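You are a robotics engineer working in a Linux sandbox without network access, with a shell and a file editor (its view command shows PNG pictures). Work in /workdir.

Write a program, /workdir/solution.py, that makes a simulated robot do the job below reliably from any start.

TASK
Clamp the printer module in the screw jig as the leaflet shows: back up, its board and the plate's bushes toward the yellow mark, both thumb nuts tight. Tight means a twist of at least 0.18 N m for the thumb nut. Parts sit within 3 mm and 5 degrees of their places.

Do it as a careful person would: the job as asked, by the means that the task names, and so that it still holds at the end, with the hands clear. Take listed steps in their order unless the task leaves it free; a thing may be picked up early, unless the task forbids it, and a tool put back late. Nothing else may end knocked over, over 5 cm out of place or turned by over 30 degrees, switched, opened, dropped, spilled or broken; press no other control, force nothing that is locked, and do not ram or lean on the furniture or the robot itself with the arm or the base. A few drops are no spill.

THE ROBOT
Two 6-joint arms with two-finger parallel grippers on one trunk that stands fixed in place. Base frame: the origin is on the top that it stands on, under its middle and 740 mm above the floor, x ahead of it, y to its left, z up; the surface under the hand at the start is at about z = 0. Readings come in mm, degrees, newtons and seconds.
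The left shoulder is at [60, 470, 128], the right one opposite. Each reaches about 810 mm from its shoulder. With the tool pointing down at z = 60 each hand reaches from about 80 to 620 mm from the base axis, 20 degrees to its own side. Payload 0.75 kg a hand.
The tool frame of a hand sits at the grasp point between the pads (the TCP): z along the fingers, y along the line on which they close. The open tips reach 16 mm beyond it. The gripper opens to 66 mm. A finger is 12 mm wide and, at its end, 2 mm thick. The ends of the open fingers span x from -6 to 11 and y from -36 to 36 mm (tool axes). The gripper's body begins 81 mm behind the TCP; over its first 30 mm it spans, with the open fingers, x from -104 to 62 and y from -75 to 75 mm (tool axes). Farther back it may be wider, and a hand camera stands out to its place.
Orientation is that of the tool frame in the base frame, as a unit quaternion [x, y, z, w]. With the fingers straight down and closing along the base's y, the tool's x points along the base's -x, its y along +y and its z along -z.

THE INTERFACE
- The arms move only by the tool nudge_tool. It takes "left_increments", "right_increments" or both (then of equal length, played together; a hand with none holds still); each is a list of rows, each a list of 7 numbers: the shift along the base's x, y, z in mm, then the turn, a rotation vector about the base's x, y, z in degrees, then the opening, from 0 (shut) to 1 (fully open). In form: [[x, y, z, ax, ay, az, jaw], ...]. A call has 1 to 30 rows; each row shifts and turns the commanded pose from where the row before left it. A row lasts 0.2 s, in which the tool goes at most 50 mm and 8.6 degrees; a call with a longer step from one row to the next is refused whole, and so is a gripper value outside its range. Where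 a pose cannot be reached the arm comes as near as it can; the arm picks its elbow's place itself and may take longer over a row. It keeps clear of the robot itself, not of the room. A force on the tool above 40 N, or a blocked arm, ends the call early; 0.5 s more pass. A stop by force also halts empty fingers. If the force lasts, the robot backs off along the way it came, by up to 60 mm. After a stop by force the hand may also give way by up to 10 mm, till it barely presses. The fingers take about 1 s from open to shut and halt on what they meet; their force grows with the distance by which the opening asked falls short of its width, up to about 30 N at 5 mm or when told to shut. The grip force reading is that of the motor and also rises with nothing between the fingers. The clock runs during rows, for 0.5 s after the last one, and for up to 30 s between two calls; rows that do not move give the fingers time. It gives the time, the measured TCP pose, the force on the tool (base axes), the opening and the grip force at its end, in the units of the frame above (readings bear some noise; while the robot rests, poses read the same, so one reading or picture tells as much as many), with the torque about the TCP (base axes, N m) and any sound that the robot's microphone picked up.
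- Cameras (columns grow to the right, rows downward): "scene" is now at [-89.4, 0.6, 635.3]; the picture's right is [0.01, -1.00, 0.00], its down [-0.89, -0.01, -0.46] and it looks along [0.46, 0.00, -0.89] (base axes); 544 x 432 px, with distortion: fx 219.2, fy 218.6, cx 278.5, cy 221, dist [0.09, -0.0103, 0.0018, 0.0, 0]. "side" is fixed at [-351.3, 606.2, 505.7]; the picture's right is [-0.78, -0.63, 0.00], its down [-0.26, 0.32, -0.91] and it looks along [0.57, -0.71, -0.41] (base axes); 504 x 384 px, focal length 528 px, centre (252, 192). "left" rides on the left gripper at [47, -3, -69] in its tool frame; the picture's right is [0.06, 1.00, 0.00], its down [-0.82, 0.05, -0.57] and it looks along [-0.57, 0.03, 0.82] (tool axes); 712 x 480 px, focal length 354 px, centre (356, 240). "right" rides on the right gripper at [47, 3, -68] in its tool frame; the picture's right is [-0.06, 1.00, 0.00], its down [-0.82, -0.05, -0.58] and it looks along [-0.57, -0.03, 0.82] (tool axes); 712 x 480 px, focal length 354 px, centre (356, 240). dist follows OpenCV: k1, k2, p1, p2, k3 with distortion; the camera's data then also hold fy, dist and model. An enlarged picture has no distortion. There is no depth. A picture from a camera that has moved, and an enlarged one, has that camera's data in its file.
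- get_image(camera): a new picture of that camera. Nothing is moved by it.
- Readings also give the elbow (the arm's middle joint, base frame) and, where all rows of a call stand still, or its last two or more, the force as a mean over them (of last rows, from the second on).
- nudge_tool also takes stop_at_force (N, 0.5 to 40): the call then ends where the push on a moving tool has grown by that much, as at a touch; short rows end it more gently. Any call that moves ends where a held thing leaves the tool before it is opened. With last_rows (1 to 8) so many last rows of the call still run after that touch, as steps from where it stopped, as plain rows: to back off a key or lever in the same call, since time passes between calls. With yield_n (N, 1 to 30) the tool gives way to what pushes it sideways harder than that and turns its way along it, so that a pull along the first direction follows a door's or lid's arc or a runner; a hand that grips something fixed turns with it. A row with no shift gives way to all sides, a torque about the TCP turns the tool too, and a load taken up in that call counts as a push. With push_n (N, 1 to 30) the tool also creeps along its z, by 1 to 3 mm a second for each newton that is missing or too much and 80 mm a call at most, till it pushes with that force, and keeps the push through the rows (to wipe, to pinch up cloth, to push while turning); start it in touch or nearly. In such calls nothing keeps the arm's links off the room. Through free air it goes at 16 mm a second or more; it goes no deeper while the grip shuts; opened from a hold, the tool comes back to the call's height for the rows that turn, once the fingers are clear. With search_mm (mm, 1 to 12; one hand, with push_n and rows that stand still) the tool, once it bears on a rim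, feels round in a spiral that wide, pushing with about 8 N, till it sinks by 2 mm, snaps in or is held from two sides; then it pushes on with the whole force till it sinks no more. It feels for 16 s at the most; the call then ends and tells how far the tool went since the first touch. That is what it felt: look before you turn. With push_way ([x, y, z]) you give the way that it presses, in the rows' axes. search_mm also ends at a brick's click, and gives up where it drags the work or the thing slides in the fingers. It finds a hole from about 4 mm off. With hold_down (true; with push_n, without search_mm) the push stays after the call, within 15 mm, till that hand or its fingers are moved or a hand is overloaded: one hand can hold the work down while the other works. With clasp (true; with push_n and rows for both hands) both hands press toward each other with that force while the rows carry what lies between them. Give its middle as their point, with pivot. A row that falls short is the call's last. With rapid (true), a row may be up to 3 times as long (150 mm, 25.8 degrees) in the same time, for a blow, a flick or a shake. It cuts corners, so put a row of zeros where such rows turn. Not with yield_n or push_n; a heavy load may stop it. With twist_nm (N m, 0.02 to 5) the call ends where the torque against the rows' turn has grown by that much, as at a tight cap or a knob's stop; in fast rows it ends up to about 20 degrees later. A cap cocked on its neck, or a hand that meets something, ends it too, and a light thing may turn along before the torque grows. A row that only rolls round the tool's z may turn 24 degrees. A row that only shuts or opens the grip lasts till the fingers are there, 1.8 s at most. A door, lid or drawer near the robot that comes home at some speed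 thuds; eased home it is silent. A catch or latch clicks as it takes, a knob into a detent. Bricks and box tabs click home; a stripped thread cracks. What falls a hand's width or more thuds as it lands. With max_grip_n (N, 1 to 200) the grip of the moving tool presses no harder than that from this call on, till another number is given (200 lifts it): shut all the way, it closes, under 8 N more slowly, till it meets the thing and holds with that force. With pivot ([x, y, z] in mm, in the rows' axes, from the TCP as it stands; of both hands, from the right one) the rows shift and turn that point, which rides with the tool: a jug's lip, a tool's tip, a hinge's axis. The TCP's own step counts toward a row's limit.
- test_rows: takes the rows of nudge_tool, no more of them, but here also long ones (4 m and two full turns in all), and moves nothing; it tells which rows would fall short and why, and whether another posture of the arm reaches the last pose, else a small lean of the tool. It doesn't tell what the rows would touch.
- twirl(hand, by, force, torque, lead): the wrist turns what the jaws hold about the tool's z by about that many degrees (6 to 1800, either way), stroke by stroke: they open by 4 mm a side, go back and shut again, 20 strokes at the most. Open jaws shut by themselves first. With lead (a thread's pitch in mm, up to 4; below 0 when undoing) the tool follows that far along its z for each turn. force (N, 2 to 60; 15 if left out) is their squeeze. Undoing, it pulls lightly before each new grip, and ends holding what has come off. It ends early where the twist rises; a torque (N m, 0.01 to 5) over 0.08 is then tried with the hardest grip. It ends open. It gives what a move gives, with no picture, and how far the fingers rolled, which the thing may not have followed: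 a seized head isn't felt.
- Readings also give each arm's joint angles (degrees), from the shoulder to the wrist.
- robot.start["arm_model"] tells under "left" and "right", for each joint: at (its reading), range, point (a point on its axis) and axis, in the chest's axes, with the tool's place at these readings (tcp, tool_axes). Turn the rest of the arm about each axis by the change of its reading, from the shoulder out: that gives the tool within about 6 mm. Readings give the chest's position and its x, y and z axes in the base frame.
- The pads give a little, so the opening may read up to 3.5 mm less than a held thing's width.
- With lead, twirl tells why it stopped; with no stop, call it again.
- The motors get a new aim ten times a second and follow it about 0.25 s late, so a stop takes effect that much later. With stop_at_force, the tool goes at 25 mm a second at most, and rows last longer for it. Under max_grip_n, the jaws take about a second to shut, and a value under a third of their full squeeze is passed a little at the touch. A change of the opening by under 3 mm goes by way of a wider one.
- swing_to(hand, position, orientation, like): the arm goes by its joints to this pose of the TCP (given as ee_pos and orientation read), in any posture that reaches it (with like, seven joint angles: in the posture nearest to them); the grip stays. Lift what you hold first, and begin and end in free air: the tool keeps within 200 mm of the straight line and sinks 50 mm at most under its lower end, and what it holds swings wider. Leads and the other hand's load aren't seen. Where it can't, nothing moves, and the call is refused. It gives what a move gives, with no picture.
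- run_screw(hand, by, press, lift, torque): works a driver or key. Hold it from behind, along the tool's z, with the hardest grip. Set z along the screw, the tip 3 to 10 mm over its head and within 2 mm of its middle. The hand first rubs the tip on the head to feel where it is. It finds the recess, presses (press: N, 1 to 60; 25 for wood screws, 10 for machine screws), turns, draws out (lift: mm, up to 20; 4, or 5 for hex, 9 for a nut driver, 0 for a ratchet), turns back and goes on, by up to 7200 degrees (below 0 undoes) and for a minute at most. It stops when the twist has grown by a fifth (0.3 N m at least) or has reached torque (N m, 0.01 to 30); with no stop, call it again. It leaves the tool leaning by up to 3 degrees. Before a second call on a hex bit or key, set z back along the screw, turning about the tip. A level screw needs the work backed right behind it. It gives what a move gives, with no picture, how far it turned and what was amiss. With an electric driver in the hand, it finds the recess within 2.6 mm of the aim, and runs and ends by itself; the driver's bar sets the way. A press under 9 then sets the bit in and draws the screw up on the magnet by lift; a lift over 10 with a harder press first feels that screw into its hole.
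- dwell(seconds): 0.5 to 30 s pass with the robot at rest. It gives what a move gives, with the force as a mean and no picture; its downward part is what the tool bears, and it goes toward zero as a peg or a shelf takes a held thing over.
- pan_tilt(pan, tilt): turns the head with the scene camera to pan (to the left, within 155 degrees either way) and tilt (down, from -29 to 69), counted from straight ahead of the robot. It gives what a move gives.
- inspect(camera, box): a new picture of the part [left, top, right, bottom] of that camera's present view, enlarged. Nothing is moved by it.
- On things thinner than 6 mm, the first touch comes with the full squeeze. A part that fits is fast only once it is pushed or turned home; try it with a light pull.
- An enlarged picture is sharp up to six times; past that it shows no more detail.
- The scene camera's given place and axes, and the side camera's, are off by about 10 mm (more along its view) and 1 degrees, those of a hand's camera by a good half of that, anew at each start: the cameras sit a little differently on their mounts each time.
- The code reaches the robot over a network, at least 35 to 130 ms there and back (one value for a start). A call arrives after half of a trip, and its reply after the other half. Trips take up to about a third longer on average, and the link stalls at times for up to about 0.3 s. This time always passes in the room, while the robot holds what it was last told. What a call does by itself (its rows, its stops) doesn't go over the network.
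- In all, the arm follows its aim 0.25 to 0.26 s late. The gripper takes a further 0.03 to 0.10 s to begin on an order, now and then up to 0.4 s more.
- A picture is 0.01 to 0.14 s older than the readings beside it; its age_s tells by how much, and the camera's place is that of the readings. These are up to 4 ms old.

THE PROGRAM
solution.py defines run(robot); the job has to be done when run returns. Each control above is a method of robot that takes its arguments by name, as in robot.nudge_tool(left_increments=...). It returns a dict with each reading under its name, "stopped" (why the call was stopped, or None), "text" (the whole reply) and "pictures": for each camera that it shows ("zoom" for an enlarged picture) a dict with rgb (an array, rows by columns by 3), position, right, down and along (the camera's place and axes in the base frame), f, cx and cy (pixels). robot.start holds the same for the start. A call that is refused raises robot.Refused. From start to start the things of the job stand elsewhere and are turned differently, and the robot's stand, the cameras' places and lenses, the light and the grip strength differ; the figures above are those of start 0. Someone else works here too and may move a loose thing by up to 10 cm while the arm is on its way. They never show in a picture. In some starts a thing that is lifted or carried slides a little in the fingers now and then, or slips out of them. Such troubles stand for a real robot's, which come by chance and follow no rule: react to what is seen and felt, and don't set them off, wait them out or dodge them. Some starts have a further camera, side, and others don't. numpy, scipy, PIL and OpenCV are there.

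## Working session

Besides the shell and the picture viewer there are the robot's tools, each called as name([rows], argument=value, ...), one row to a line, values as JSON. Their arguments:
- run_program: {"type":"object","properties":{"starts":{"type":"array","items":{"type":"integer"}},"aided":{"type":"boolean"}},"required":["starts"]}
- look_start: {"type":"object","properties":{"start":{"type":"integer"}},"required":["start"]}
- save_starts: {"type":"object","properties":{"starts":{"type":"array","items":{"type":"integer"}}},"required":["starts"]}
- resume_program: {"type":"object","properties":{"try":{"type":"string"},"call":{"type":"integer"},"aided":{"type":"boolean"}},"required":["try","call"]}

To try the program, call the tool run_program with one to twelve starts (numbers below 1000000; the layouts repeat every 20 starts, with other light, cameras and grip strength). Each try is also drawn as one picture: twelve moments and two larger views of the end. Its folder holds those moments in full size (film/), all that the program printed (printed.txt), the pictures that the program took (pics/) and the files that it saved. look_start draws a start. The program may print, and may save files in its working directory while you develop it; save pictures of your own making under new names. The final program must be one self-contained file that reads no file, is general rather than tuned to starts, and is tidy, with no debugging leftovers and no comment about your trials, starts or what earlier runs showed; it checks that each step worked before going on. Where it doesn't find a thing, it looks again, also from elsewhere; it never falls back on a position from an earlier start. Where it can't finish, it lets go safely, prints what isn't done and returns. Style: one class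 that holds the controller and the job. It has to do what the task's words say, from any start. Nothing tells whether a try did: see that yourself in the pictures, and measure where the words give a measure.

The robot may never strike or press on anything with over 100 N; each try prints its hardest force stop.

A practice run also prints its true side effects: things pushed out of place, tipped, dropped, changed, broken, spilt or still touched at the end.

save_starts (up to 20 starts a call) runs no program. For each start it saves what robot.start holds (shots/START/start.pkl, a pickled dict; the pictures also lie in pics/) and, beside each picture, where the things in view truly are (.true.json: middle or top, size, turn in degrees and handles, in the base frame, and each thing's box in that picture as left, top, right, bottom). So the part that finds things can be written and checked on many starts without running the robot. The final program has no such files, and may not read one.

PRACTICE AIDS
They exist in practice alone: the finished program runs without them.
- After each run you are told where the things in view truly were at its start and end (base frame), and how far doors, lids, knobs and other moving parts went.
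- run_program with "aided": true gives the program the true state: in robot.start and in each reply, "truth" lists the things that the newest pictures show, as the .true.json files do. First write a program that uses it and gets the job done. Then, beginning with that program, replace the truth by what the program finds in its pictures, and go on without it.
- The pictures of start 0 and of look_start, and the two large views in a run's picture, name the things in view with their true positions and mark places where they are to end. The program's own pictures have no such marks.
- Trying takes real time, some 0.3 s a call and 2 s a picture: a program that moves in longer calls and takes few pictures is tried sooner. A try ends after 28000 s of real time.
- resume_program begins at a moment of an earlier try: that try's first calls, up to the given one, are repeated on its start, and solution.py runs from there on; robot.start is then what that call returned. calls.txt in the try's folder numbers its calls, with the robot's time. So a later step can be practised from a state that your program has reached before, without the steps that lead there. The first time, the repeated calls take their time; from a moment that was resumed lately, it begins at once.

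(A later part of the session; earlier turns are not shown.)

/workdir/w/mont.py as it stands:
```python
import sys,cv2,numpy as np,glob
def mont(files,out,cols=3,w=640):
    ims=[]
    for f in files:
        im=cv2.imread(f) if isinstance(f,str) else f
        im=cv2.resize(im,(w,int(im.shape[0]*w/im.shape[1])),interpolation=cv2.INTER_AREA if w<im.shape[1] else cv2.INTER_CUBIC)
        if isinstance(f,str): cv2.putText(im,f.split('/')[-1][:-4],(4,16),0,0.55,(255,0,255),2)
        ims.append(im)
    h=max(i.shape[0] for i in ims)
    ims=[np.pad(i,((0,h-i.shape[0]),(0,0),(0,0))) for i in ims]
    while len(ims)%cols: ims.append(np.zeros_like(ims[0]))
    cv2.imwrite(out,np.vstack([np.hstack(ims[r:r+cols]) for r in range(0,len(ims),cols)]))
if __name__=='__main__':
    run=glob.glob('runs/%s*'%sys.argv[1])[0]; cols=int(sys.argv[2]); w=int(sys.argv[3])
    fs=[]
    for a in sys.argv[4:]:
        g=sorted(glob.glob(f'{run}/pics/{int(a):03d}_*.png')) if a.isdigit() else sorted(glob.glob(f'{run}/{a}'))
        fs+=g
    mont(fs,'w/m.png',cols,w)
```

```bash
cd /workdir; grep -v "  step\|  see" runs/017_start22/notes.txt | head -150 | cut -c1-190
```

```text
[7|10] FIND jig True [285.42  -0.32   0.  ] tilt 0 4 [(1.0, 7), (0.97, 7), (0.95, 7)] 7.6s true []
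[8|10] FIND nest True [ 76.36 193.15  -0.01] tilt 0 4 [(0.96, 8), (0.96, 8), (0.96, 8)] 8.5s true [('nest', [55.0, 202.0, 11.0], 148.0, 0)]
[9|10] FIND module True [343.6  222.93   0.  ] tilt 0 4 [(0.95, 9), (0.94, 9), (0.93, 9)] 4.0s true [('module', [323.0, 233.0, 16.0], 100.0, 180)]
[13|10] FIND plate True [ 352.54 -252.15   -0.61] tilt 1 26 [(0.87, 10), (0.78, 10), (0.78, 10)] 60.0s true [('plate', [327.0, -245.0, 11.0], 131.0, 0)]
[14|10] FIND nut 1 True [ 211.94 -162.77   -0.  ] tilt 0 4 [(0.97, 14), (0.97, 14), (0.95, 14)] 11.9s true [('nut', [193.0, -153.0, 8.0], 117.0, 0), ('nut', [321.0, -146.0, 8.0], -91.0, 0)]
[16|10] FIND nut 2 True [ 341.49 -156.92   -0.  ] tilt 0 8 [(1.0, 15), (0.97, 16), (0.97, 16)] 10.5s true [('nut', [193.0, -153.0, 8.0], 117.0, 0), ('nut', [321.0, -146.0, 8.0], -91.0, 0)]
[17|38] grip left 20 -> 20.4 0.0
[19|40] grip left 66 -> 66.0 0.1
[21|42] grip right 20 -> 19.7 0.0
[23|44] grip right 66 -> 65.8 0.0
[24|44] PLAN nest [ 77.05 193.71  -0.01] left cost 2.48 grasp [ 43.7  -21.25  25.56] [-0.    0.99  0.1 ] to jig [ 0.  0. 12.] 1.9s
[36|64] grip left 0 -> 11.3 27.1
[43|76]   true [('nest', [197.0, -60.0, 97.0], -90.0, 2)] est [210.33 -60.96  86.3 ] off [-65.39  68.77  74.28   0.53   0.03  -0.76]
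[45|79]   true [('nest', [265.0, -76.0, 89.0], -89.0, 2)] est [277.32 -73.88  78.35] off [-80.31   1.44  66.31  -0.31  -0.15  -0.28]
[47|82]   true [('nest', [263.0, 6.0, 85.0], -89.0, 3)] est [274.97   6.85  75.34] off [ 0.45  2.08 63.32  0.03 -0.2  -0.23]
[49|84]   true [('nest', [264.0, 6.0, 64.0], -89.0, 3)] est [276.18   5.2   53.95] off [-1.24  0.52 41.92  0.07 -0.1   0.11]
[50|86]     trim [ 0.  -0.3  0.  -0. ] -> [-0.06 -1.17 41.18 -0.28 -0.44 -0.01] -1.14 [-0.7, 2.1, -2.8]
[51|87]     trim [ 0.    0.13  0.   -0.  ] -> [-0.27 -1.22 41.35 -0.4  -0.44 -0.01] -1.03 [-2.6, 4.9, -4.1]
[52|89]     trim [ 0.    0.12  0.   -0.  ] -> [-1.4   0.58 41.99 -0.05 -0.11  0.22] -0.92 [-3.4, 6.1, -3.9]
[53|90]     trim [ 0.   -0.09  0.   -0.  ] -> [-1.45  0.27 42.29 -0.05 -0.1   0.11] -1.09 [-4.0, 5.0, -2.2]
[54|92]     trim [ 0.   -0.07  0.   -0.  ] -> [-1.83 -0.23 42.48 -0.05 -0.1   0.12] -1.15 [-1.2, -0.8, -1.1]
[55|93]     trim [ 0.   -0.05  0.23 -0.  ] -> [-0.61 -1.21 42.05 -0.4  -0.44  0.11] -1.02 [-0.9, 1.0, -2.4]
[56|94]     trim [ 0.    0.02  0.1  -0.  ] -> [-0.61 -1.21 42.05 -0.4  -0.44  0.11] -1.05 [-0.2, 0.9, -1.7]
[57|96]     trim [ 0.    0.02  0.1  -0.  ] -> [-0.51 -1.21 42.15 -0.4  -0.44  0.11] -1.02 [1.1, -1.8, -2.6]
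[58|97]     dip  [0.45 0.   0.   0.  ] -> [-0.6  -1.14 38.88 -0.29 -0.67  0.08] 0.06 [-7.6, 12.4, -0.3]
[59|99]     dip  [0.45 0.   0.   0.  ] -> [-1.   -1.73 37.75 -0.28 -0.55 -0.03] 0.36 [-1.4, 2.7, 5.5]
[60|100]     dip  [0.45 0.   0.   0.  ] -> [-0.9  -1.57 35.18 -0.16 -0.66 -0.16] 0.55 [-5.6, 11.1, 3.6]
[61|102]     dip  [0.19 0.   0.   0.  ] -> [-0.99 -1.67 34.98 -0.16 -0.66 -0.16] 0.7 [-2.9, 7.4, 9.5]
[62|103]     dip  [0.17 0.   0.   0.  ] -> [-0.99 -1.67 34.98 -0.16 -0.66 -0.16] 0.86 [-2.7, 3.4, 9.6]
[63|105]     dip  [0.17 0.   0.   0.  ] -> [-1.   -1.68 35.07 -0.16 -0.54 -0.28] 1.08 [1.6, -1.7, 14.9]
[63|105] blocked [-1.   -1.68 35.07 -0.16 -0.54 -0.28]
[67|108]   true [('nest', [265.0, 8.0, 64.0], -89.0, 2)] est [277.4    6.4   53.71] off [-0.05 -0.7  41.68  0.63  1.59  0.34]
[68|110]     trim [ 0.    0.   -0.12 -0.4 ] -> [ 0.41 -0.58 41.25  0.53  1.72 -0.  ] -1.06 [-1.4, 2.0, -4.0]
[69|112]     trim [ 0.    0.19 -0.16 -0.  ] -> [ 0.17 -0.68 41.43  0.53  1.84  0.  ] -1.15 [1.6, -3.2, -0.2]
[70|113]     trim [ 0.    0.18 -0.1  -0.  ] -> [-0.54 -0.91 41.56  0.42  2.07  0.01] -1.13 [-0.4, 0.8, -1.8]
[71|114]     trim [ 0.    0.13  0.   -0.  ] -> [-1.7   0.36 42.03  0.76  2.17  0.13] -1.29 [-0.1, -0.2, -0.8]
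[72|116]     trim [ 0.   -0.17  0.14 -0.  ] -> [-1.6   0.16 42.13  0.76  2.17  0.13] -1.18 [0.7, -2.1, -2.2]
[73|117]     trim [ 0.   -0.14  0.14 -0.  ] -> [ 0.04 -0.52 41.86  0.64  1.83  0.12] -1.15 [-3.5, 6.5, -4.6]
[74|119]     trim [ 0.    0.   -0.07 -0.  ] -> [-0.32 -0.76 42.01  0.53  1.95  0.12] -1.14 [2.1, -2.7, -0.2]
[75|120]     trim [ 0.    0.06 -0.   -0.  ] -> [-0.86 -1.05 41.99  0.53  2.06  0.13] -1.24 [3.1, -4.3, -1.3]
[76|122]     dip  [0.45 0.   0.   0.  ] -> [-0.65 -0.83 38.35  0.76  1.83  0.1 ] 0.05 [-3.4, 4.9, 2.7]
[77|123]     dip  [0.45 0.   0.   0.  ] -> [-1.5  -0.82 37.64  0.76  1.84 -0.01] 0.29 [-7.2, 12.4, 3.0]
[78|125]     dip  [0.45 0.   0.   0.  ] -> [-1.48 -0.87 37.67  0.88  1.83 -0.01] 0.69 [-6.7, 12.4, 6.1]
[79|126]     dip  [0.45 0.   0.   0.  ] -> [-1.57 -0.93 37.58  1.    1.95 -0.12] 1.11 [0.0, -0.2, 13.7]
[79|126] blocked [-1.57 -0.93 37.58  1.    1.95 -0.12]
[82|128]   true [('nest', [266.0, 8.0, 64.0], -89.0, 3)] est [277.83   6.89  53.93] off [ 0.44 -1.15 41.9   0.07 -0.15  0.1 ]
[83|130]     trim [ 0.    0.31 -0.14 -0.  ] -> [-1.46  0.5  41.59  0.3   0.19  0.23] -1.23 [-0.5, 1.7, -2.9]
[84|132]     trim [ 0.   -0.17  0.   -0.  ] -> [-1.47  0.15 41.66  0.18  0.2   0.23] -1.18 [-0.5, 1.1, -1.5]
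[85|133]     trim [ 0.   -0.13  0.11 -0.  ] -> [-1.36  0.04 41.76  0.18  0.19  0.23] -1.18 [2.4, -3.8, -0.7]
[86|134]     trim [ 0.   -0.11  0.   -0.  ] -> [-0.24 -1.63 41.11 -0.16 -0.03  0.1 ] -1.22 [3.5, -7.2, 0.6]
[87|136]     trim [ 0.    0.08  0.11 -0.  ] -> [ 0.21 -0.59 40.97 -0.05 -0.14  0.1 ] -1.14 [-0.8, 2.4, -3.8]
[88|137]     trim [ 0.    0.04 -0.06 -0.  ] -> [-0.8  -1.11 41.27 -0.16  0.2   0.22] -1.11 [5.4, -7.8, 0.6]
[89|139]     trim [ 0.    0.03  0.03 -0.  ] -> [-0.8  -1.11 41.37 -0.16  0.2   0.22] -1.19 [-0.5, 1.0, -3.0]
[90|140]     trim [ 0.    0.03  0.03 -0.  ] -> [-0.9  -1.11 41.47 -0.16  0.2   0.22] -1.21 [2.7, -3.5, -1.2]
[91|142]     dip  [0.45 0.   0.   0.  ] -> [-1.68 -1.34 39.67 -0.04  0.2   0.22] 0.14 [-7.3, 11.7, 0.9]
[92|143]     dip  [0.45 0.   0.   0.  ] -> [-1.81 -1.5  38.51  0.08  0.09 -0.02] 0.31 [-3.1, 4.7, 5.2]
[93|145]     dip  [0.45 0.   0.   0.  ] -> [-1.36 -1.76 36.15  0.2  -0.02 -0.26] 0.5 [-7.1, 12.9, 3.1]
[94|146]     dip  [0.3 0.  0.  0. ] -> [-1.31 -1.77 35.85  0.2  -0.01 -0.38] 0.76 [-3.0, 6.0, 6.0]
[95|148]     dip  [0.26 0.   0.   0.  ] -> [-1.27 -1.78 35.65  0.21 -0.01 -0.49] 1.0 [0.5, 2.4, 11.9]
[95|148] blocked [-1.27 -1.78 35.65  0.21 -0.01 -0.49]
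[98|150]   true [('nest', [265.0, 8.0, 63.0], -89.0, 3)] est [277.09   6.47  52.94] off [ 0.04 -0.41 40.91 -0.11 -0.11 -0.05]
[99|152]     trim [ 0.    0.21 -0.26 -0.  ] -> [-0.13 -0.36 41.37 -0.23  0.   -0.05] -1.14 [-3.6, 6.5, -3.0]
[100|153]     trim [ 0.    0.18 -0.24 -0.  ] -> [-1.83  0.27 41.8  -0.23  0.35  0.08] -1.23 [4.3, -5.8, 0.6]
[101|155]     trim [ 0.  -0.1  0.  -0. ] -> [-1.64 -0.1  42.2  -0.34  0.24 -0.04] -1.29 [-4.1, 7.8, -3.7]
[102|156]     dip  [0.45 0.   0.   0.  ] -> [-1.73 -0.53 39.12 -0.22  0.13 -0.17] 0.07 [-3.3, 7.4, 1.9]
[103|158]     dip  [0.45 0.   0.   0.  ] -> [-1.73 -0.73 38.91 -0.22  0.12 -0.17] 0.48 [0.6, 1.5, 6.2]
[104|159]     dip  [0.45 0.   0.   0.  ] -> [-1.17 -0.79 36.67 -0.1  -0.1  -0.3 ] 0.67 [-2.9, 6.9, 6.7]
[105|161]     dip  [0.36 0.   0.   0.  ] -> [-1.16 -0.85 35.3   0.02 -0.09 -0.53] 0.85 [-3.1, 6.8, 11.8]
[106|162]     dip  [0.2 0.  0.  0. ] -> [-1.11 -0.96 35.2   0.02 -0.09 -0.65] 1.02 [1.3, 0.8, 14.0]
[106|162] blocked [-1.11 -0.96 35.2   0.02 -0.09 -0.65]
[110|166]   true [('nest', [265.0, 8.0, 64.0], -89.0, 3)] est [276.96   6.32  54.49] off [-0.11 -0.28 42.46  1.03  0.21  0.32]
[111|168]     trim [ 0.   -0.19 -0.12 -0.29] -> [-0.88 -2.3  42.9   0.57  0.46 -0.02] -1.26 [3.1, -5.1, 0.3]
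[112|169]     trim [ 0.    0.1   0.18 -0.  ] -> [-0.64 -1.36 42.86  0.68  0.34 -0.02] -1.22 [0.7, -1.8, -1.9]
[113|171]     trim [0.   0.   0.09 0.  ] -> [-0.54 -1.36 42.86  0.68  0.34 -0.02] -1.21 [3.0, -4.8, -1.7]
[114|172]     trim [0.   0.   0.08 0.  ] -> [-0.44 -1.26 42.96  0.68  0.34 -0.02] -1.2 [2.1, -4.4, -1.2]
[115|174]     trim [0.   0.   0.06 0.  ] -> [ 1.1  -0.63 42.47  0.78 -0.12  0.09] -1.24 [-0.3, 2.1, -4.0]
[116|175]     trim [ 0.    0.   -0.08 -0.  ] -> [ 0.99 -0.78 42.64  0.67 -0.12  0.09] -1.2 [1.8, -2.5, -0.4]
[117|176]     trim [ 0.    0.   -0.07 -0.  ] -> [ 0.89 -0.78 42.74  0.67 -0.12  0.09] -1.24 [1.7, -2.8, -0.5]
[118|178]     trim [ 0.    0.   -0.06 -0.  ] -> [-0.   -1.31 43.77  0.56  0.11  0.1 ] -1.19 [-3.3, 5.8, -4.5]
[119|179]     dip  [0.45 0.   0.   0.  ] -> [ 0.04 -0.75 40.03  0.67 -0.23  0.07] 0.04 [-2.8, 4.0, 2.8]
[120|181]     dip  [0.45 0.   0.   0.  ] -> [-0.71 -0.83 39.09  0.67 -0.11  0.07] 0.37 [-5.6, 10.1, 2.6]
[121|182]     dip  [0.45 0.   0.   0.  ] -> [-0.34 -0.91 35.48  0.91 -0.46  0.05] 0.34 [-4.5, 9.8, 4.7]
[122|184]     dip  [0.22 0.   0.   0.  ] -> [-0.58 -1.1  35.45  0.91 -0.35  0.05] 0.57 [-0.8, 1.3, 9.1]
[123|185]     dip  [0.22 0.   0.   0.  ] -> [-0.64 -1.01 35.46  0.91 -0.35 -0.06] 0.76 [-1.7, 4.4, 9.6]
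[124|186]     dip  [0.22 0.   0.   0.  ] -> [-0.72 -1.06 35.38  1.03 -0.35 -0.06] 0.91 [-0.7, 3.5, 10.2]
[125|188]     dip  [0.21 0.   0.   0.  ] -> [-1.12 -1.15 35.07  1.03 -0.35 -0.06] 1.02 [-5.4, 11.5, 9.9]
[125|188] blocked [-1.12 -1.15 35.07  1.03 -0.35 -0.06]
[128|190]   true [('nest', [264.0, 8.0, 64.0], -89.0, 3)] est [275.43   6.45  53.24] off [ 0.05  1.25 41.22  0.12 -0.24 -0.18]
[129|192]     trim [ 0.   -0.   -0.19  0.  ] -> [-0.3   1.15 41.5   0.12 -0.12 -0.18] -1.23 [0.8, -0.9, -1.5]
[130|194]     trim [ 0.   -0.   -0.11  0.  ] -> [-0.49  0.95 41.79  0.12 -0.12 -0.17] -1.29 [-1.1, 1.9, -2.7]
[131|195]     dip  [0.45 0.   0.   0.  ] -> [-0.75  0.87 39.29  0.12 -0.24 -0.19] 0.18 [-2.7, 6.6, 1.6]
[132|197]     dip  [0.45 0.   0.   0.  ] -> [-1.11  0.68 38.43  0.36 -0.24 -0.18] 0.4 [-4.8, 7.8, 3.9]
[133|198]     dip  [0.45 0.   0.   0.  ] -> [-1.21  0.59 36.65  0.35 -0.47 -0.19] 0.57 [-4.4, 9.2, 5.1]
[134|200]     dip  [0.35 0.   0.   0.  ] -> [-1.    0.33 35.18  0.47 -0.58 -0.32] 0.7 [-6.4, 12.1, 5.8]
[135|201]     dip  [0.19 0.   0.   0.  ] -> [-0.94  0.37 35.12  0.59 -0.58 -0.43] 0.83 [-2.6, 6.6, 9.5]
[136|202]     dip  [0.18 0.   0.   0.  ] -> [-0.94  0.27 35.12  0.59 -0.58 -0.43] 1.0 [-5.3, 10.1, 8.3]
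[137|204]     dip  [0.18 0.   0.   0.  ] -> [-0.68  0.29 34.58  0.93 -1.05 -0.65] 0.69 [-1.6, 6.3, 13.5]
[138|205]     dip  [0.12 0.   0.   0.  ] -> [-0.63  0.38 34.58  0.94 -1.04 -0.77] 0.81 [-5.4, 12.9, 6.5]
[139|207]     dip  [0.12 0.   0.   0.  ] -> [-0.63  0.38 34.38  0.94 -1.04 -0.77] 0.92 [-0.6, 2.5, 11.3]
[141|210]     dip  [0.45 0.   0.   0.  ] -> [-1.54 -0.71 35.88 -0.06  0.58 -0.66] 0.37 [-0.6, 2.0, 6.2]
[142|211]     dip  [0.45 0.   0.   0.  ] -> [-1.42 -0.78 35.53  0.05  0.47 -0.77] 0.67 [-8.2, 15.6, 6.0]
[143|213]     dip  [0.45 0.   0.   0.  ] -> [-1.25 -0.75 35.29  0.17  0.24 -0.89] 0.92 [-7.6, 13.5, 7.8]
[144|214]     dip  [0.45 0.   0.   0.  ] -> [-1.29 -0.81 35.12  0.28  0.24 -1.  ] 1.27 [-5.3, 12.5, 10.0]
[144|214] blocked [-1.29 -0.81 35.12  0.28  0.24 -1.  ]
[147|216]   true [('nest', [264.0, 8.0, 65.0], -89.0, 4)] est [275.57   6.69  55.61] off [ 0.28  1.1  43.58  1.99 -0.18 -0.07]
[148|219]     trim [ 0.   -0.28 -0.61  0.  ] -> [-0.06 -1.19 44.48  1.31 -0.05 -0.18] -1.17 [0.3, 1.9, -1.9]
[149|220]     trim [ 0.    0.1  -0.25  0.  ] -> [-1.6  -1.49 45.58  1.19  0.29  0.05] -1.21 [-0.6, 3.9, -1.2]
[150|222]     dip  [0.45 0.   0.   0.  ] -> [-0.79 -1.33 40.2   1.54 -0.17  0.03] -0.14 [-7.1, 12.4, -1.6]
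[151|223]     dip  [0.45 0.   0.   0.  ] -> [-1.24 -1.32 39.88  1.54 -0.06  0.02] 0.43 [-2.3, 4.5, 3.9]
[152|224]     dip  [0.45 0.   0.   0.  ] -> [-1.06 -1.16 36.29  1.88 -0.41  0.01] 0.34 [-6.7, 11.4, 3.6]
[153|226]     dip  [0.31 0.   0.   0.  ] -> [-1.06 -1.36 35.78  1.88 -0.41  0.01] 0.6 [-3.4, 5.8, 6.6]
[154|227]     dip  [0.26 0.   0.   0.  ] -> [-1.26 -1.36 35.78  1.88 -0.41  0.01] 0.82 [-5.9, 11.8, 7.3]
[155|229]     dip  [0.26 0.   0.   0.  ] -> [-1.21 -1.47 35.68  1.89 -0.41 -0.1 ] 1.05 [-3.5, 8.3, 11.5]
[155|229] blocked [-1.21 -1.47 35.68  1.89 -0.41 -0.1 ]
[156|230] TROUBLE the nest does not go into its place
[166|249]     dip  [0.84 0.   0.   0.  ] -> [ 0.33  0.45  1.03  0.02  0.05 -0.32] 0.69 [0.2, 10.5, 12.8]
[167|250]     dip  [0.83 0.   0.   0.  ] -> [ 0.34  0.4   1.01  0.08  0.15 -0.31] 1.44 [0.4, 11.0, 21.0]
[169|253] grip left 32 -> 31.4 0.0
[176|264] FIND nest True [ 76.26 199.3   -0.  ] tilt 0 4 [(0.95, 176), (0.95, 176), (0.95, 176)] 6.0s true [('nest', [69.0, 206.0, 11.0], 147.0, 0)]
[177|264] FIND module True [327.85 230.63   0.  ] tilt 0 4 [(0.94, 177), (0.94, 177), (0.94, 177)] 5.0s true [('module', [323.0, 233.0, 16.0], 100.0, 180)]
[178|264] FIND plate True [ 350.53 -243.91    0.01] tilt 0 4 [(0.84, 178), (0.83, 178), (0.83, 178)] 6.2s true [('plate', [327.0, -245.0, 11.0], 131.0, 0)]
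[179|264] FIND nut 1 True [ 207.51 -158.6    -0.  ] tilt 0 4 [(0.97, 179), (0.97, 179), (0.95, 179)] 3.9s true [('nut', [193.0, -153.0, 8.0], 117.0, 0), ('nut', [321.0, -146.0, 8.0], -91.0, 
[181|264] FIND nut 2 True [ 336.78 -148.97   -0.  ] tilt 0 8 [(1.0, 180), (0.98, 181), (0.98, 181)] 5.4s true [('nut', [193.0, -153.0, 8.0], 117.0, 0), ('nut', [321.0, -146.0, 8.0], -91.0, 0
[181|264] PLAN nest [ 76.2  199.28   0.  ] left cost 2.48 grasp [-43.7   21.25  25.56] [-0.   -0.99  0.1 ] to jig [ 0.  0. 12.] 0.7s
[192|290] grip left 0 -> 11.4 27.5
[199|303]   true [('nest', [203.0, -50.0, 92.0], -90.0, 2)] est [214.62 -50.76  79.81] off [ 57.09 -62.41  67.79   1.52   0.71  -0.23]
[201|306]   true [('nest', [263.0, -73.0, 88.0], -90.0, 1)] est [274.58 -70.98  75.4 ] off [79.11 -2.89 63.37  0.18  0.31 -0.24]
[203|309]   true [('nest', [262.0, 8.0, 86.0], -90.0, 2)] est [273.45   8.37  74.51] off [-0.24 -1.89 62.5  -0.66  0.1  -0.12]
[207|314]   true [('nest', [262.0, 6.0, 66.0], -90.0, 1)] est [273.6    5.98  56.03] off [ 2.17 -1.69 44.01  0.56 -0.3  -0.23]
[208|316]     trim [ 0.   -0.63  0.    0.42] -> [ 0.93  1.25 43.28  1.26  0.06  0.21] -1.19 [-4.2, 4.0, -4.6]
[209|317]     trim [ 0.    0.06  0.12 -0.  ] -> [ 0.68  0.65 43.48  1.04  0.3   0.21] -1.4 [-1.0, 1.3, -3.5]
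[210|319]     dip  [0.45 0.   0.   0.  ] -> [ 0.36  0.31 38.67  0.7   0.66  0.39] -0.06 [-7.0, 11.8, 0.2]
[211|320]     dip  [0.45 0.   0.   0.  ] -> [ 0.71  0.07 36.04  0.48  0.89  0.36] 0.01 [-7.2, 12.9, 0.6]
[212|322]     dip  [0.29 0.   0.   0.  ] -> [ 0.8  -0.   35.66  0.36  0.9   0.36] 0.21 [-5.8, 10.3, 1.6]
[213|323]     dip  [0.24 0.   0.   0.  ] -> [ 0.8   0.09 34.95  0.36  0.9   0.36] 0.41 [-4.1, 6.6, 4.4]
[214|324]     dip  [0.16 0.   0.   0.  ] -> [ 1.05  0.21 34.67  0.36  0.99  0.13] 0.38 [-7.2, 11.7, 5.3]
[215|326]     dip  [0.13 0.   0.   0.  ] -> [ 1.33  0.55 34.89  0.25  1.    0.13] 0.39 [-7.3, 12.9, 5.5]
[216|327]     dip  [0.16 0.   0.   0.  ] -> [ 1.4   0.65 34.62  0.26  1.23  0.12] 0.36 [-8.9, 13.4, 4.9]
[217|329]     dip  [0.13 0.   0.   0.  ] -> [ 1.4   0.75 34.62  0.26  1.23  0.12] 0.47 [-4.0, 8.4, 6.7]
[218|330]     dip  [0.13 0.   0.   0.  ] -> [ 1.32  0.79 34.47  0.14  1.35  0.12] 0.47 [-9.0, 12.4, 3.6]
[220|333]     dip  [0.45 0.   0.   0.  ] -> [ 1.81  0.75 35.64  0.06 -0.27 -0.05] 0.2 [-8.3, 13.7, 2.9]
[221|334]     dip  [0.45 0.   0.   0.  ] -> [ 1.89  0.79 35.56 -0.05 -0.27 -0.06] 0.57 [-7.2, 13.1, 3.6]
[222|336]     dip  [0.45 0.   0.   0.  ] -> [ 1.89  0.89 35.46 -0.05 -0.27 -0.06] 1.01 [-6.9, 13.4, 7.3]
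[222|336] blocked [ 1.89  0.89 35.46 -0.05 -0.27 -0.06]
[225|338]   true [('nest', [264.0, 7.0, 68.0], -90.0, 1)] est [275.23   6.92  58.83] off [ 1.28 -0.03 46.81  0.36 -1.44 -0.02]
[226|340]     trim [ 0.   -0.17 -0.    0.  ] -> [ 0.84  0.14 47.11  0.48 -1.33 -0.03] -1.14 [-2.2, 4.5, -3.7]
[227|342]     trim [ 0.   -0.   -0.13  0.  ] -> [ 1.74  0.79 48.44  0.59 -1.56 -0.  ] -1.15 [0.4, 0.0, -1.7]
[228|343]     trim [ 0.   -0.    0.06  0.  ] -> [ 1.58  0.34 48.69  0.48 -1.44 -0.01] -1.23 [-4.9, 5.8, -3.3]
[229|345]     trim [ 0.   -0.14  0.    0.  ] -> [ 1.68  0.82 49.38  0.6  -1.33 -0.12] -1.27 [-5.4, 6.3, -4.7]
[230|346]     dip  [0.45 0.   0.   0.  ] -> [ 0.9   0.67 44.85  0.15 -0.74 -0.05] -0.2 [-3.5, 8.0, 0.1]
```

```bash
cd /workdir; grep -n "STOPPED" -B14 -A6 runs/017_start21/notes.txt | cut -c1-220 | head -80; cat w/rel.py
```

```text
293-[241|354]     step r 40.7 left [-1.07 -0.35  1.62 -0.09  0.23 -0.33] lag [ 0.12 -0.52 -0.93  0.29  0.58  0.51] F [-7.9, -12.2, -3.4]
294-[242|354]   see nut 1 r sup 0.83 n 72 sur 0.15 [ 0.03 -0.02  0.05 -0.13 -0.08  0.07] 
295-[242|354]   see+ nut 1 r sup 0.83 n 71 sur 0.13 [ 0.06 -0.02  0.07 -0.25 -0.31  0.17] 
296-[242|354]   see jig r sup 0.91 n 209 sur 0.45 [ 0.06  0.4  -0.09 -0.09  0.03 -0.04] 
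297-[242|354]   see plate r sup 0.79 n 266 sur 0.62 [-0.15 -0.03 -0.35  0.02 -0.16  0.12] 
298-[242|354]   true [('nut', [316.0, -32.0, 89.0], -36.0, 2), ('nut', [405.0, -81.0, 8.0], -44.0, 0)] est [320.67 -32.84  80.07] off [-0.58  0.51 24.57  0.09  0.11  0.4 ]
299-[243|356]     step r 13.1 left [ 0.26 -0.04 -0.53  0.01 -0.13 -0.04] lag [ 0.14 -0.49  0.11  0.07 -0.27  0.36] F [2.1, 2.2, 4.2]
300-[244|356]   see nut 1 r sup 0.79 n 69 sur 0.12 [ 0.01  0.02  0.04 -0.09 -0.04  0.04] 
301-[244|356]   see+ nut 1 r sup 0.74 n 65 sur 0.17 [ 0.06 -0.01  0.03 -0.07 -0.43  0.14] 
302-[244|356]   see jig r sup 0.89 n 199 sur 0.53 [ 0.26  0.    0.05 -0.21 -0.08  0.  ] 
303-[244|356]   see plate r sup 0.78 n 219 sur 0.38 [ 0.03  0.06  0.02  0.   -0.16  0.13] 
304-[244|356]   true [('nut', [315.0, -32.0, 76.0], -37.0, 2), ('nut', [405.0, -81.0, 8.0], -44.0, 0)] est [319.69 -32.89  67.52] off [-0.13 -0.41 12.03 -0.16 -0.05  0.08]
305-[245|358]     trim [ 0.   -0.   -0.16  0.  ] -> [-0.29  0.02 11.9  -0.27 -0.08  0.08] -1.09 [-1.5, -0.8, -1.2]
306-[246|359]     dip  [0.45 0.   0.   0.  ] -> [ 0.01 -0.19 11.3  -0.27 -0.08 -0.03] 0.51 [2.2, 2.6, 4.0]
307:[247|360] STOPPED stopped in row 3 (right hand): the force on the tool passed its limit at 40 N (the readings are from after the stop); the commanded pose is now the measured one
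308-[248|362]     dip  [-0.79 -0.   -0.   -0.  ] -> [ -3.23   0.64  21.07  -0.15   0.3  -13.49] -1.45 [-1.2, -0.7, -7.1]
309-[248|362] blocked [ -3.23   0.64  21.07  -0.15   0.3  -13.49]
310-[251|365]     step r 11.8 left [-1.24 -0.36  0.02  0.13  0.04  0.25] lag [ 0.17 -0.71  0.53 -0.04 -0.47 -0.35] F [0.1, -2.1, 1.1]
311-[252|365]   see nut 1 r sup 0.67 n 60 sur 0.27 [-0.17 -0.08 -0.04 -0.05 -0.04  0.09] 
312-[252|365]   see+ nut 1 r sup 0.71 n 62 sur 0.25 [-0.18 -0.19 -0.11 -0.33  0.    0.12] 
313-[252|365]   see jig r sup 0.87 n 199 sur 0.79 [-0.18 -0.07  0.   -0.33 -0.24  0.06] 
--
359-[301|460]   twist 0.07 -0.1
360-[303|462] grip right 41 -> 41.3 0.1
361-[305|466]   see jig r sup 0.91 n 199 sur 0.38 [-0.12 -0.06 -0.03  0.11  0.08 -0.15] 
362-[305|466]   see plate r sup 0.67 n 129 sur 0.34 [ 0.05  0.05 -0.    0.08  0.09 -0.12] 
363-[305|466]   see nut 1 r sup 0.77 n 76 sur 0.15 [-0.03  0.03 -0.08  0.04 -0.02 -0.  ] 
364-[307|468] grip right 0 -> 26.4 33.3
365-[308|474]   twist 0.04 -1.0
366-[310|476] grip right 41 -> 41.4 0.0
367-[312|480]   see jig r sup 0.93 n 207 sur 0.5 [ 0.33 -0.38  0.01  0.12 -0.05 -0.01] 
368-[312|480]   see plate r sup 0.71 n 134 sur 0.28 [ 0.11  0.04  0.07  0.06  0.07 -0.06] 
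369-[312|480]   see nut 1 r sup 0.7 n 64 sur 0.2 [ 0.08 -0.01 -0.07  0.07 -0.02  0.  ] 
370-[313|482]     step r 2.9 left [-0.21  1.82  4.12  0.32 -0.01 -0.28] lag [ 0.2  -1.48 -0.4   0.07  0.71  0.44] F [5.0, 9.1, -0.4]
371-[314|483]     step r 4.5 left [ 0.58  0.94 -0.81  0.06  0.05 -0.36] lag [ 0.11 -2.25 -1.11  0.24  0.4   0.49] F [-0.2, -1.1, -5.7]
372-[316|485] grip right 0 -> 26.5 33.2
373:[317|488] STOPPED stopped in row 12 (right hand): the torque grew by the amount asked; the commanded pose is now the measured one
374-[318|489]   twist 0.44 -1.4
375-[320|492] grip right 48 -> 48.3 0.1
376-[321|494]     step r 20.0 left [ -1.56  -3.44 -12.    -1.44   0.63  -0.37] lag [ 0.07 -1.58 -0.2  -0.01  0.31  1.1 ] F [0.1, -0.1, -6.9]
377-[321|494] PLAN nut 2 [410.91 -80.49  -0.  ] right cost 1.07 grasp [ 0.  0. 20.] [-0.5   0.87 -0.  ] to jig [58.   0.  55.5] 0.8s
378-[323|499]     step r 86.9 left [ 1.29 -1.33 -0.23  0.09 -0.12  0.08] lag [-0.31 -2.55 -0.6   0.11  0.07 -0.03] F [1.1, 1.2, -6.4]
379-[324|499]   see nut 2 r sup 0.98 n 47 sur 0.35 [ 0.25 -0.06 -0.64  0.    0.01  0.23] 
380-[325|500]     step r 67.8 left [-0.33  1.   -0.04  0.05 -0.04 -0.21] lag [-0.09 -0.4   0.05  0.11 -0.34  0.08] F [1.7, 1.1, 4.0]
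381-[326|500]   see nut 2 r sup 0.99 n 68 sur 0.34 [-0.13 -0.51 -0.06  0.01 -0.01 -0.12] 
382-[327|502]     step r 40.5 left [ 0.91 -0.8  -0.65 -0.29  0.23  0.09] lag [-0.28 -0.09 -1.3   0.09  0.19 -0.31] F [-10.3, -9.7, 0.1]
383-[328|502]   see nut 2 r sup 1.0 n 90 sur 0.56 [ 0.49 -0.23  0.34  0.   -0.08  0.11] 
384-[329|504]     step r 5.4 left [-1.36 -1.91 -2.32 -0.46  0.37  0.18] lag [-0.22 -0.18 -0.69  0.06  0.04 -0.37] F [-4.6, -3.5, 2.4]
385-[330|505]     step r 3.3 left [ 0.29  1.56  1.56  0.3  -0.1   0.16] lag [-0.18 -0.29 -0.12  0.2   0.25 -0.39] F [1.9, 1.2, 3.3]
386-[331|506]     step r 2.2 left [-0.2   0.93  0.56  0.19 -0.11  0.18] lag [-0.11 -0.38 -0.86  0.18  0.07 -0.38] F [-10.3, -10.8, -0.5]
387-[332|508]     step r 24.5 left [ 0.82  0.37  1.43  0.07 -0.28 -0.12] lag [ 0.16 -0.38  0.01  0.01 -0.2  -0.07] F [1.4, 0.1, 3.5]
388-[334|510] grip right 0 -> 26.5 33.0
389-[335|512]     step r 25.0 left [-0.26 -0.24  1.35  0.03  0.04  0.06] lag [-0.01 -2.71 -0.88 -0.01  0.4  -0.08] F [-0.4, -1.2, -6.5]
390-[336|512]   see nut 2 r sup 0.86 n 92 sur 0.66 [-0.35 -0.6   0.69 -0.29 -0.48  0.16] 
391-[336|512]   see+ nut 2 r sup 0.8 n 88 sur 0.53 [-0.2  -0.82  0.52 -1.14 -1.09 -0.07] 
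392-[337|515]     step r 20.0 left [0.57 0.64 0.24 0.02 0.02 0.15] lag [-0.02 -2.43 -1.27  0.02  0.51 -0.24] F [0.4, -1.4, -7.3]
393-[338|516]     step r 51.8 left [-0.05 -0.28 -0.58 -0.18  0.01 -0.36] lag [ 0.01 -2.46 -1.05 -0.09  0.47  0.15] F [-1.7, -0.7, -6.4]
394:[339|517] STOPPED stopped (right hand): the held thing left the tool; the commanded pose is now the measured one
395-[341|525]     step r 110.6 left [-0.82  1.37 -9.9   0.53 -1.53  0.35] lag [ 0.4  -2.4   2.64 -0.86 -3.82  0.24] F [9.2, 9.9, -0.3]
396-[343|527]     step r 23.3 left [ 0.39  0.13 -0.31  0.18  0.09  0.07] lag [ 0.03 -0.23  0.15  0.09 -0.36 -0.08] F [1.9, 0.8, 5.1]
397-[344|527] TROUBLE the nut 2 is not in the hand as it should be
398-[346|530] grip right 48 -> 48.3 0.0
399-[347|532]     step r 13.1 left [-0.59 -1.16 -1.15 -0.11 -0.06  0.13] lag [-0.03 -2.18 -0.53 -0.08  0.06 -0.15] F [-0.6, 0.2, -6.4]
400-[349|539]     step r 228.2 left [ 0.35 -0.02 -1.65 -0.05  0.24  0.09] lag [-0.21 -1.39 -0.75  0.13  0.16 -0.01] F [2.4, 1.0, -4.5]
--
481-[423|668]   twist 0.05 -0.13
482-[425|671] grip right 41 -> 40.9 0.0
483-[427|674]   see jig r sup 0.88 n 221 sur 0.56 [-0.2   0.51 -0.11  0.19  0.04 -0.03] 
484-[427|674]   see plate r sup 0.72 n 243 sur 0.57 [-0.21 -0.1  -0.05  0.24  0.07  0.04] 
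485-[427|674]   see nut 2 r sup 0.69 n 71 sur 0.17 [-0.02 -0.04 -0.    0.01  0.09 -0.02] 
486-[428|676]     step r 2.7 left [-0.43 -0.16 -1.27 -0.1   0.1   0.59] lag [ 0.04 -1.08 -0.88  0.24  0.26 -0.55] F [-3.1, -4.2, -3.7]
487-[430|678] grip right 0 -> 26.8 32.7
488-[431|684]   twist 0.04 -0.96
489-[433|686] grip right 41 -> 40.4 0.1
490-[435|689]   see jig r sup 0.91 n 237 sur 0.65 [ 0.12 -0.06  0.44  0.27 -0.08  0.09] 
491-[435|689]   see plate r sup 0.72 n 244 sur 0.55 [-0.02  0.02 -0.13  0.18  0.22  0.01] 
492-[435|689]   see nut 2 r sup 0.72 n 70 sur 0.23 [ 0.12  0.05  0.06 -0.    0.04  0.02] 
493-[436|691]     step r 5.6 left [ 0.69  0.22  1.41 -0.29 -0.17  0.43] lag [ 0.13 -1.19 -0.41  0.07  0.75 -0.23] F [5.8, 6.8, -1.1]
494-[438|693] grip right 0 -> 26.9 33.1
495:[439|697] STOPPED stopped in row 13 (right hand): the torque grew by the amount asked; the commanded pose is now the measured one
import sys,glob; sys.path.insert(0,'.'); sys.path.insert(0,'w')
import solution as S, numpy as np, ov
np.set_printoptions(precision=2,suppress=True,linewidth=200)
DEG=np.array([1,1,1,57.3,57.3,57.3])
L=ov.load(sys.argv[1])
for n in map(int,sys.argv[2:]):
    done=set()
    for f in L['fits']:
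        if f['n']!=n or f['name'] in done: continue
        done.add(f['name'])
        v=ov.view(L,f); m=ov.model(f,f['name']); o=ov.others(f)
        d=S.spread(5,5)
        r=S.fit(v,m,f['seen'].at,d,o,reach=6)
        if r.count: print(n,f['name'],'%.2f->%.2f'%(f['seen'].support,r.support),'vs guess',S.twist(S.inv(f['guess'])@r.at)*DEG,'sd',np.sqrt(np.diag(np.linalg.inv(r.info+np.linalg.inv(d))))*DEG,'prior',np.sqrt(np.diag(f['doubt']))*DEG)
```

```bash
cd /workdir; ls runs/017_start21 | head -120 | tr '\n' ' '; ls runs/017_start21/film; cat w/lg.py; python3 w/lg.py 017_start21 244 249 | cut -c1-400
```

```text
calls.txt film film.png log.pkl notes.txt pics printed.txt solution.py v006.jpg v007.jpg v008.jpg v009.jpg v010.jpg v011.jpg v012.jpg v013.jpg v015.jpg v017.jpg v019.jpg v021.jpg v024.jpg v026.jpg v029.jpg v036.jpg v041.jpg v043.jpg v045.jpg v049.jpg v073.jpg v076.jpg v078.jpg v080.jpg v088.jpg v094.jpg v096.jpg v098.jpg v102.jpg v122.jpg v127.jpg v133.jpg v134.jpg v135.jpg v136.jpg v137.jpg v138.jpg v139.jpg v140.jpg v141.jpg v142.jpg v144.jpg v147.jpg v149.jpg v151.jpg v159.jpg v164.jpg v166.jpg v168.jpg v170.jpg v183.jpg v186.jpg v188.jpg v190.jpg v197.jpg v202.jpg v204.jpg v206.jpg v208.jpg v220.jpg v223.jpg v225.jpg v227.jpg v233.jpg v238.jpg v240.jpg v242.jpg v244.jpg v252.jpg v269.jpg v277.jpg v284.jpg v291.jpg v298.jpg v305.jpg v312.jpg v324.jpg v326.jpg v328.jpg v336.jpg v344.jpg v351.jpg v352.jpg v355.jpg v357.jpg v359.jpg v365.jpg v372.jpg v374.jpg v376.jpg v378.jpg v388.jpg v395.jpg v403.jpg v411.jpg v419.jpg v427.jpg v435.jpg v451.jpg v452.jpg 00_0s.png
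01_34s.png
02_72s.png
03_93s.png
04_137s.png
05_188s.png
06_253s.png
07_352s.png
08_490s.png
09_570s.png
10_674s.png
11_712s.png
import pickle, numpy as np, sys
np.set_printoptions(precision=1, suppress=True, linewidth=220)
L = pickle.load(open(f"runs/{sys.argv[1]}/log.pkl","rb"))["log"]
a, b = int(sys.argv[2]), int(sys.argv[3])
for e in L:
    if a <= e["n"] <= b:
        h = e.get("hand") or ("left" if "left_increments" in e["k"] else "right")
        rows = np.array(e["k"].get(h + "_increments", [[0]*7]))
        r = e["r"]
        print(e["n"], h[0], len(rows), "sum", rows.sum(0)[:6], "q", np.array(r[h + "_joint angles"]), "aim", np.degrees(e["aim"]) if "aim" in e else "", "p", r[h + "_ee_pos"],
              [l for l in r["text"].split("\n") if not l.startswith(("left_", "right_", "chest", "head", "t:", "stops so"))])
245 r 4 sum [ 2.9  1.9 11.1  1.4 -1.   0.1] q [  56.2   34.     0.    65.9    6.2   83.7 -106.2] aim [  56.3   32.5   65.5    6.2   83.3 -106. ] p [320.1, -41.9, 93.8] ["right joints allow a turn about the tool's z of: [280.0, -70.0]"]
246 r 4 sum [ -0.8  -2.  -12.6  -1.6   1.2   0.1] q [  56.2   34.1    0.    65.9    6.2   83.7 -106.1] aim [  56.2   34.    65.4    6.3   83.9 -106.1] p [319.8, -42.1, 93.2] ["right joints allow a turn about the tool's z of: [280.0, -60.0]"]
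247 r 22 sum [   0.     0.     0.   -31.5    3.5 -254.2] q [ 56.4  34.7   0.   65.7   6.   83.9 -92.5] aim [ 56.4  34.7  65.7   6.   83.8 -92.4] p [319.7, -41.9, 88.6] ["right joints allow a turn about the tool's z of: [260.0, -80.0]", 'stopped in row 3 (right hand): the force on the tool passed its limit at 40 N (the readings are from after the stop); the commanded pose is now the measured one']
248 r 4 sum [ 1.5  2.4 30.5  3.  -2.  -0.1] q [ 56.2  33.4   0.   65.2   6.3  84.  -92.6] aim [ 56.4  31.4  65.3   6.   83.9 -92.3] p [321.4, -40.0, 102.8] ["right joints allow a turn about the tool's z of: [260.0, -80.0]"]
249 r 2 sum [ 1.2  1.1 -1.4  0.1  0.3  0.1] q [ 56.2  33.3   0.   64.9   6.3  84.  -92.6] aim [ 56.2  31.9  64.8   6.3  84.  -92.5] p [321.8, -39.3, 104.6] ["right joints allow a turn about the tool's z of: [260.0, -80.0]"]
```

```bash
cd /workdir; python3 w/ov.py 017_start22 2 700 42:jig 44:jig 46:jig 48:jig 2>&1 | tail -5; ls runs/017_start22 | grep -E "v0[3-6]" | tr '\n' ' '; cat w/ov.py
```

```text
Traceback (most recent call last):
  File "/workdir/w/ov.py", line 31, in <module>
    n,name=a.split(':'); f=max([f for f in L['fits'] if f['n']==int(n) and f['name'].startswith(name)],key=lambda f:f['seen'].support); v=view(L,f); r=f['seen']
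                           ~~~^^^^^^^^^^^^^^^^^^^^^^^^^^^^^^^^^^^^^^^^^^^^^^^^^^^^^^^^^^^^^^^^^^^^^^^^^^^^^^^^^^^^^^^^^^^^^^^^^^^^^^^^
ValueError: max() iterable argument is empty
v031.jpg v038.jpg v043.jpg v045.jpg v047.jpg v049.jpg v067.jpg """usage: ov.py RUN cols width n:name ...   (refit=1 to refit with the present code)"""
import sys,pickle,glob,os; sys.path.insert(0,'.'); sys.path.insert(0,'w')
import solution as S, numpy as np, cv2
from types import SimpleNamespace as N
from mont import mont
def load(run):
    d=glob.glob(f'/workdir/runs/{run}*')[0]; L=pickle.load(open(d+'/log.pkl','rb')); L['dir']=d; return L
def view(L,f):
    rgb=cv2.imread('%s/v%03d.jpg'%(L['dir'],f['n']))[...,::-1].astype(np.float32)
    return N(rgb=rgb,tints=S.tint(rgb),f=f['f'],centre=f['centre'],size=np.array(rgb.shape[1::-1]),given=f['given'])
def model(f,name): return S.fingers(f['widths'][name]) if name in S.HANDS else S.KINDS[name.split()[0]].model
def others(f):
    fr=f['frames']; return [(model(f,o),fr[o]) for o in S.HANDS+('jig',)+S.LOOSE if o!=f['name'] and o in fr and (f['camera']==o+' camera' or o not in S.HANDS and np.linalg.norm(fr[o][:3,3]-fr[f['name']][:3,3])<200)]
def draw(v,r,crop=True,txt='',m=None,o=()):
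    if m is not None:
        r.line=S.outline(v,m,r.at,o)
        if len(r.line.points): t,r.found=S.borders(v,r.line,r.at,2.5); r.miss=np.linalg.norm(t-S.project(v,S.apply(r.at,r.line.points)),axis=1)
        else: del r.line
    k=3; im=cv2.resize(np.ascontiguousarray(v.rgb[...,::-1]).astype(np.uint8),None,fx=k,fy=k,interpolation=cv2.INTER_CUBIC)
    if hasattr(r,'line'):
        px=S.project(v,S.apply(r.at,r.line.points))
        for p,ok in zip(px,r.found&(np.abs(r.miss)<1.5)): cv2.circle(im,tuple(np.round(((p+0.5)*k-0.5)*16).astype(int).tolist()),30,(0,255,0) if ok else (255,0,255),-1,cv2.LINE_AA,4)
        if crop:
            c=(px.max(0)+px.min(0))/2*k; h=max(np.ptp(px[:,0])*0.75,np.ptp(px[:,1]))*k*0.6+30; h=min(h,240*k)
            im=cv2.getRectSubPix(im,(int(h*2.66),int(h*2)),tuple(np.clip(c,(h*1.33,h),np.array(im.shape[1::-1])-(h*1.33,h))))
    im=cv2.resize(im,(800,int(800*im.shape[0]/im.shape[1])),interpolation=cv2.INTER_AREA); cv2.putText(im,txt,(5,22),0,0.8,(255,0,255),2)
    return im
if __name__=='__main__':
    L=load(sys.argv[1]); ims=[]
    for a in sys.argv[4:]:
        n,name=a.split(':'); f=max([f for f in L['fits'] if f['n']==int(n) and f['name'].startswith(name)],key=lambda f:f['seen'].support); v=view(L,f); r=f['seen']
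        if os.environ.get('refit'):
            m=model(f,f['name']); r=S.fit(v,m,f['guess'],f['doubt'],others(f),reach=6,start=S.rough(v,m,f['guess'],f['doubt'],others(f)))
        ims.append(draw(v,r,txt='%s %.2f'%(a,r.support),m=model(f,f['name']),o=others(f)))
    mont(ims,'w/m.png',int(sys.argv[2]),int(sys.argv[3]))
```

```bash
cd /workdir; python3 w/mont.py 017_start22 2 712 v043.jpg v045.jpg v049.jpg v207.jpg 2>&1 | tail -5; for r in runs/016_* runs/017_*; do echo $r $(grep -E "PLAN|blocked|slid in|caught" $r/notes.txt | awk '{ if ($2=="PLAN") printf " %s:", $3; else if ($2=="blocked") printf "x"; else printf "o" }'); done
```

```text
runs/016_start11 nest: nest: nest: module: module: module: plate: nut: nut:
runs/016_start12 nest: nest: nest: nest: nest: nest:x module: plate: nut: nut:xxx nut:
runs/016_start13 nest: module: plate: nut: nut:
runs/016_start14 nest: module: module: module: module: module: plate: nut: nut:
runs/016_start15 nest: nest:xx module: plate: nut: nut: nut:
runs/016_start16 nest: nest: module: module: plate: plate: nut: nut:
runs/016_start17 nest: module: plate: nut: nut: nut:
runs/016_start18 nest: nest: nest: module: module: module: plate:x nut: nut: nut:
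runs/016_start19 nest: nest: nest: nest: nest: nest: nest: nest: nest: nest:
runs/016_start6 nest: nest: nest: nest: nest:xxxxxxxxx nest:xxx nest: nest: module: plate: nut: nut:
runs/016_start8 nest: nest: module: plate: nut: nut:
runs/016_start9 nest: module: plate: nut: nut:
runs/017_start20 nest:o module:o plate: plate: plate:o nut:o nut:xo
runs/017_start21 nest:o module:o module: module:o plate:o nut:xo nut: nut:o
runs/017_start22 nest:xxxxxxx nest:xo module:o module: module:o plate:o nut:o nut: nut:o
runs/017_start23 nest:o module:o plate:o nut:o nut: nut:o
runs/017_start24 nest: nest:x nest: nest:o module:o module:o plate: plate:o nut:o nut:o
runs/017_start26 nest:o module:o module:o plate:o nut:o nut: nut:o
runs/017_start27 nest: nest:o module:o plate:o nut:o nut: nut:o
runs/017_start30 nest:o module:o module: plate:o nut:o nut:o
runs/017_start32 nest:o module: module:o plate: plate:o nut:o nut:o
runs/017_start34 nest: nest:o module:o plate:o nut:o nut:o
runs/017_start39 nest:xo module:o plate:o nut:o nut:o
runs/017_start45 nest:o module: module:o plate:o plate: nut:o nut:o
```

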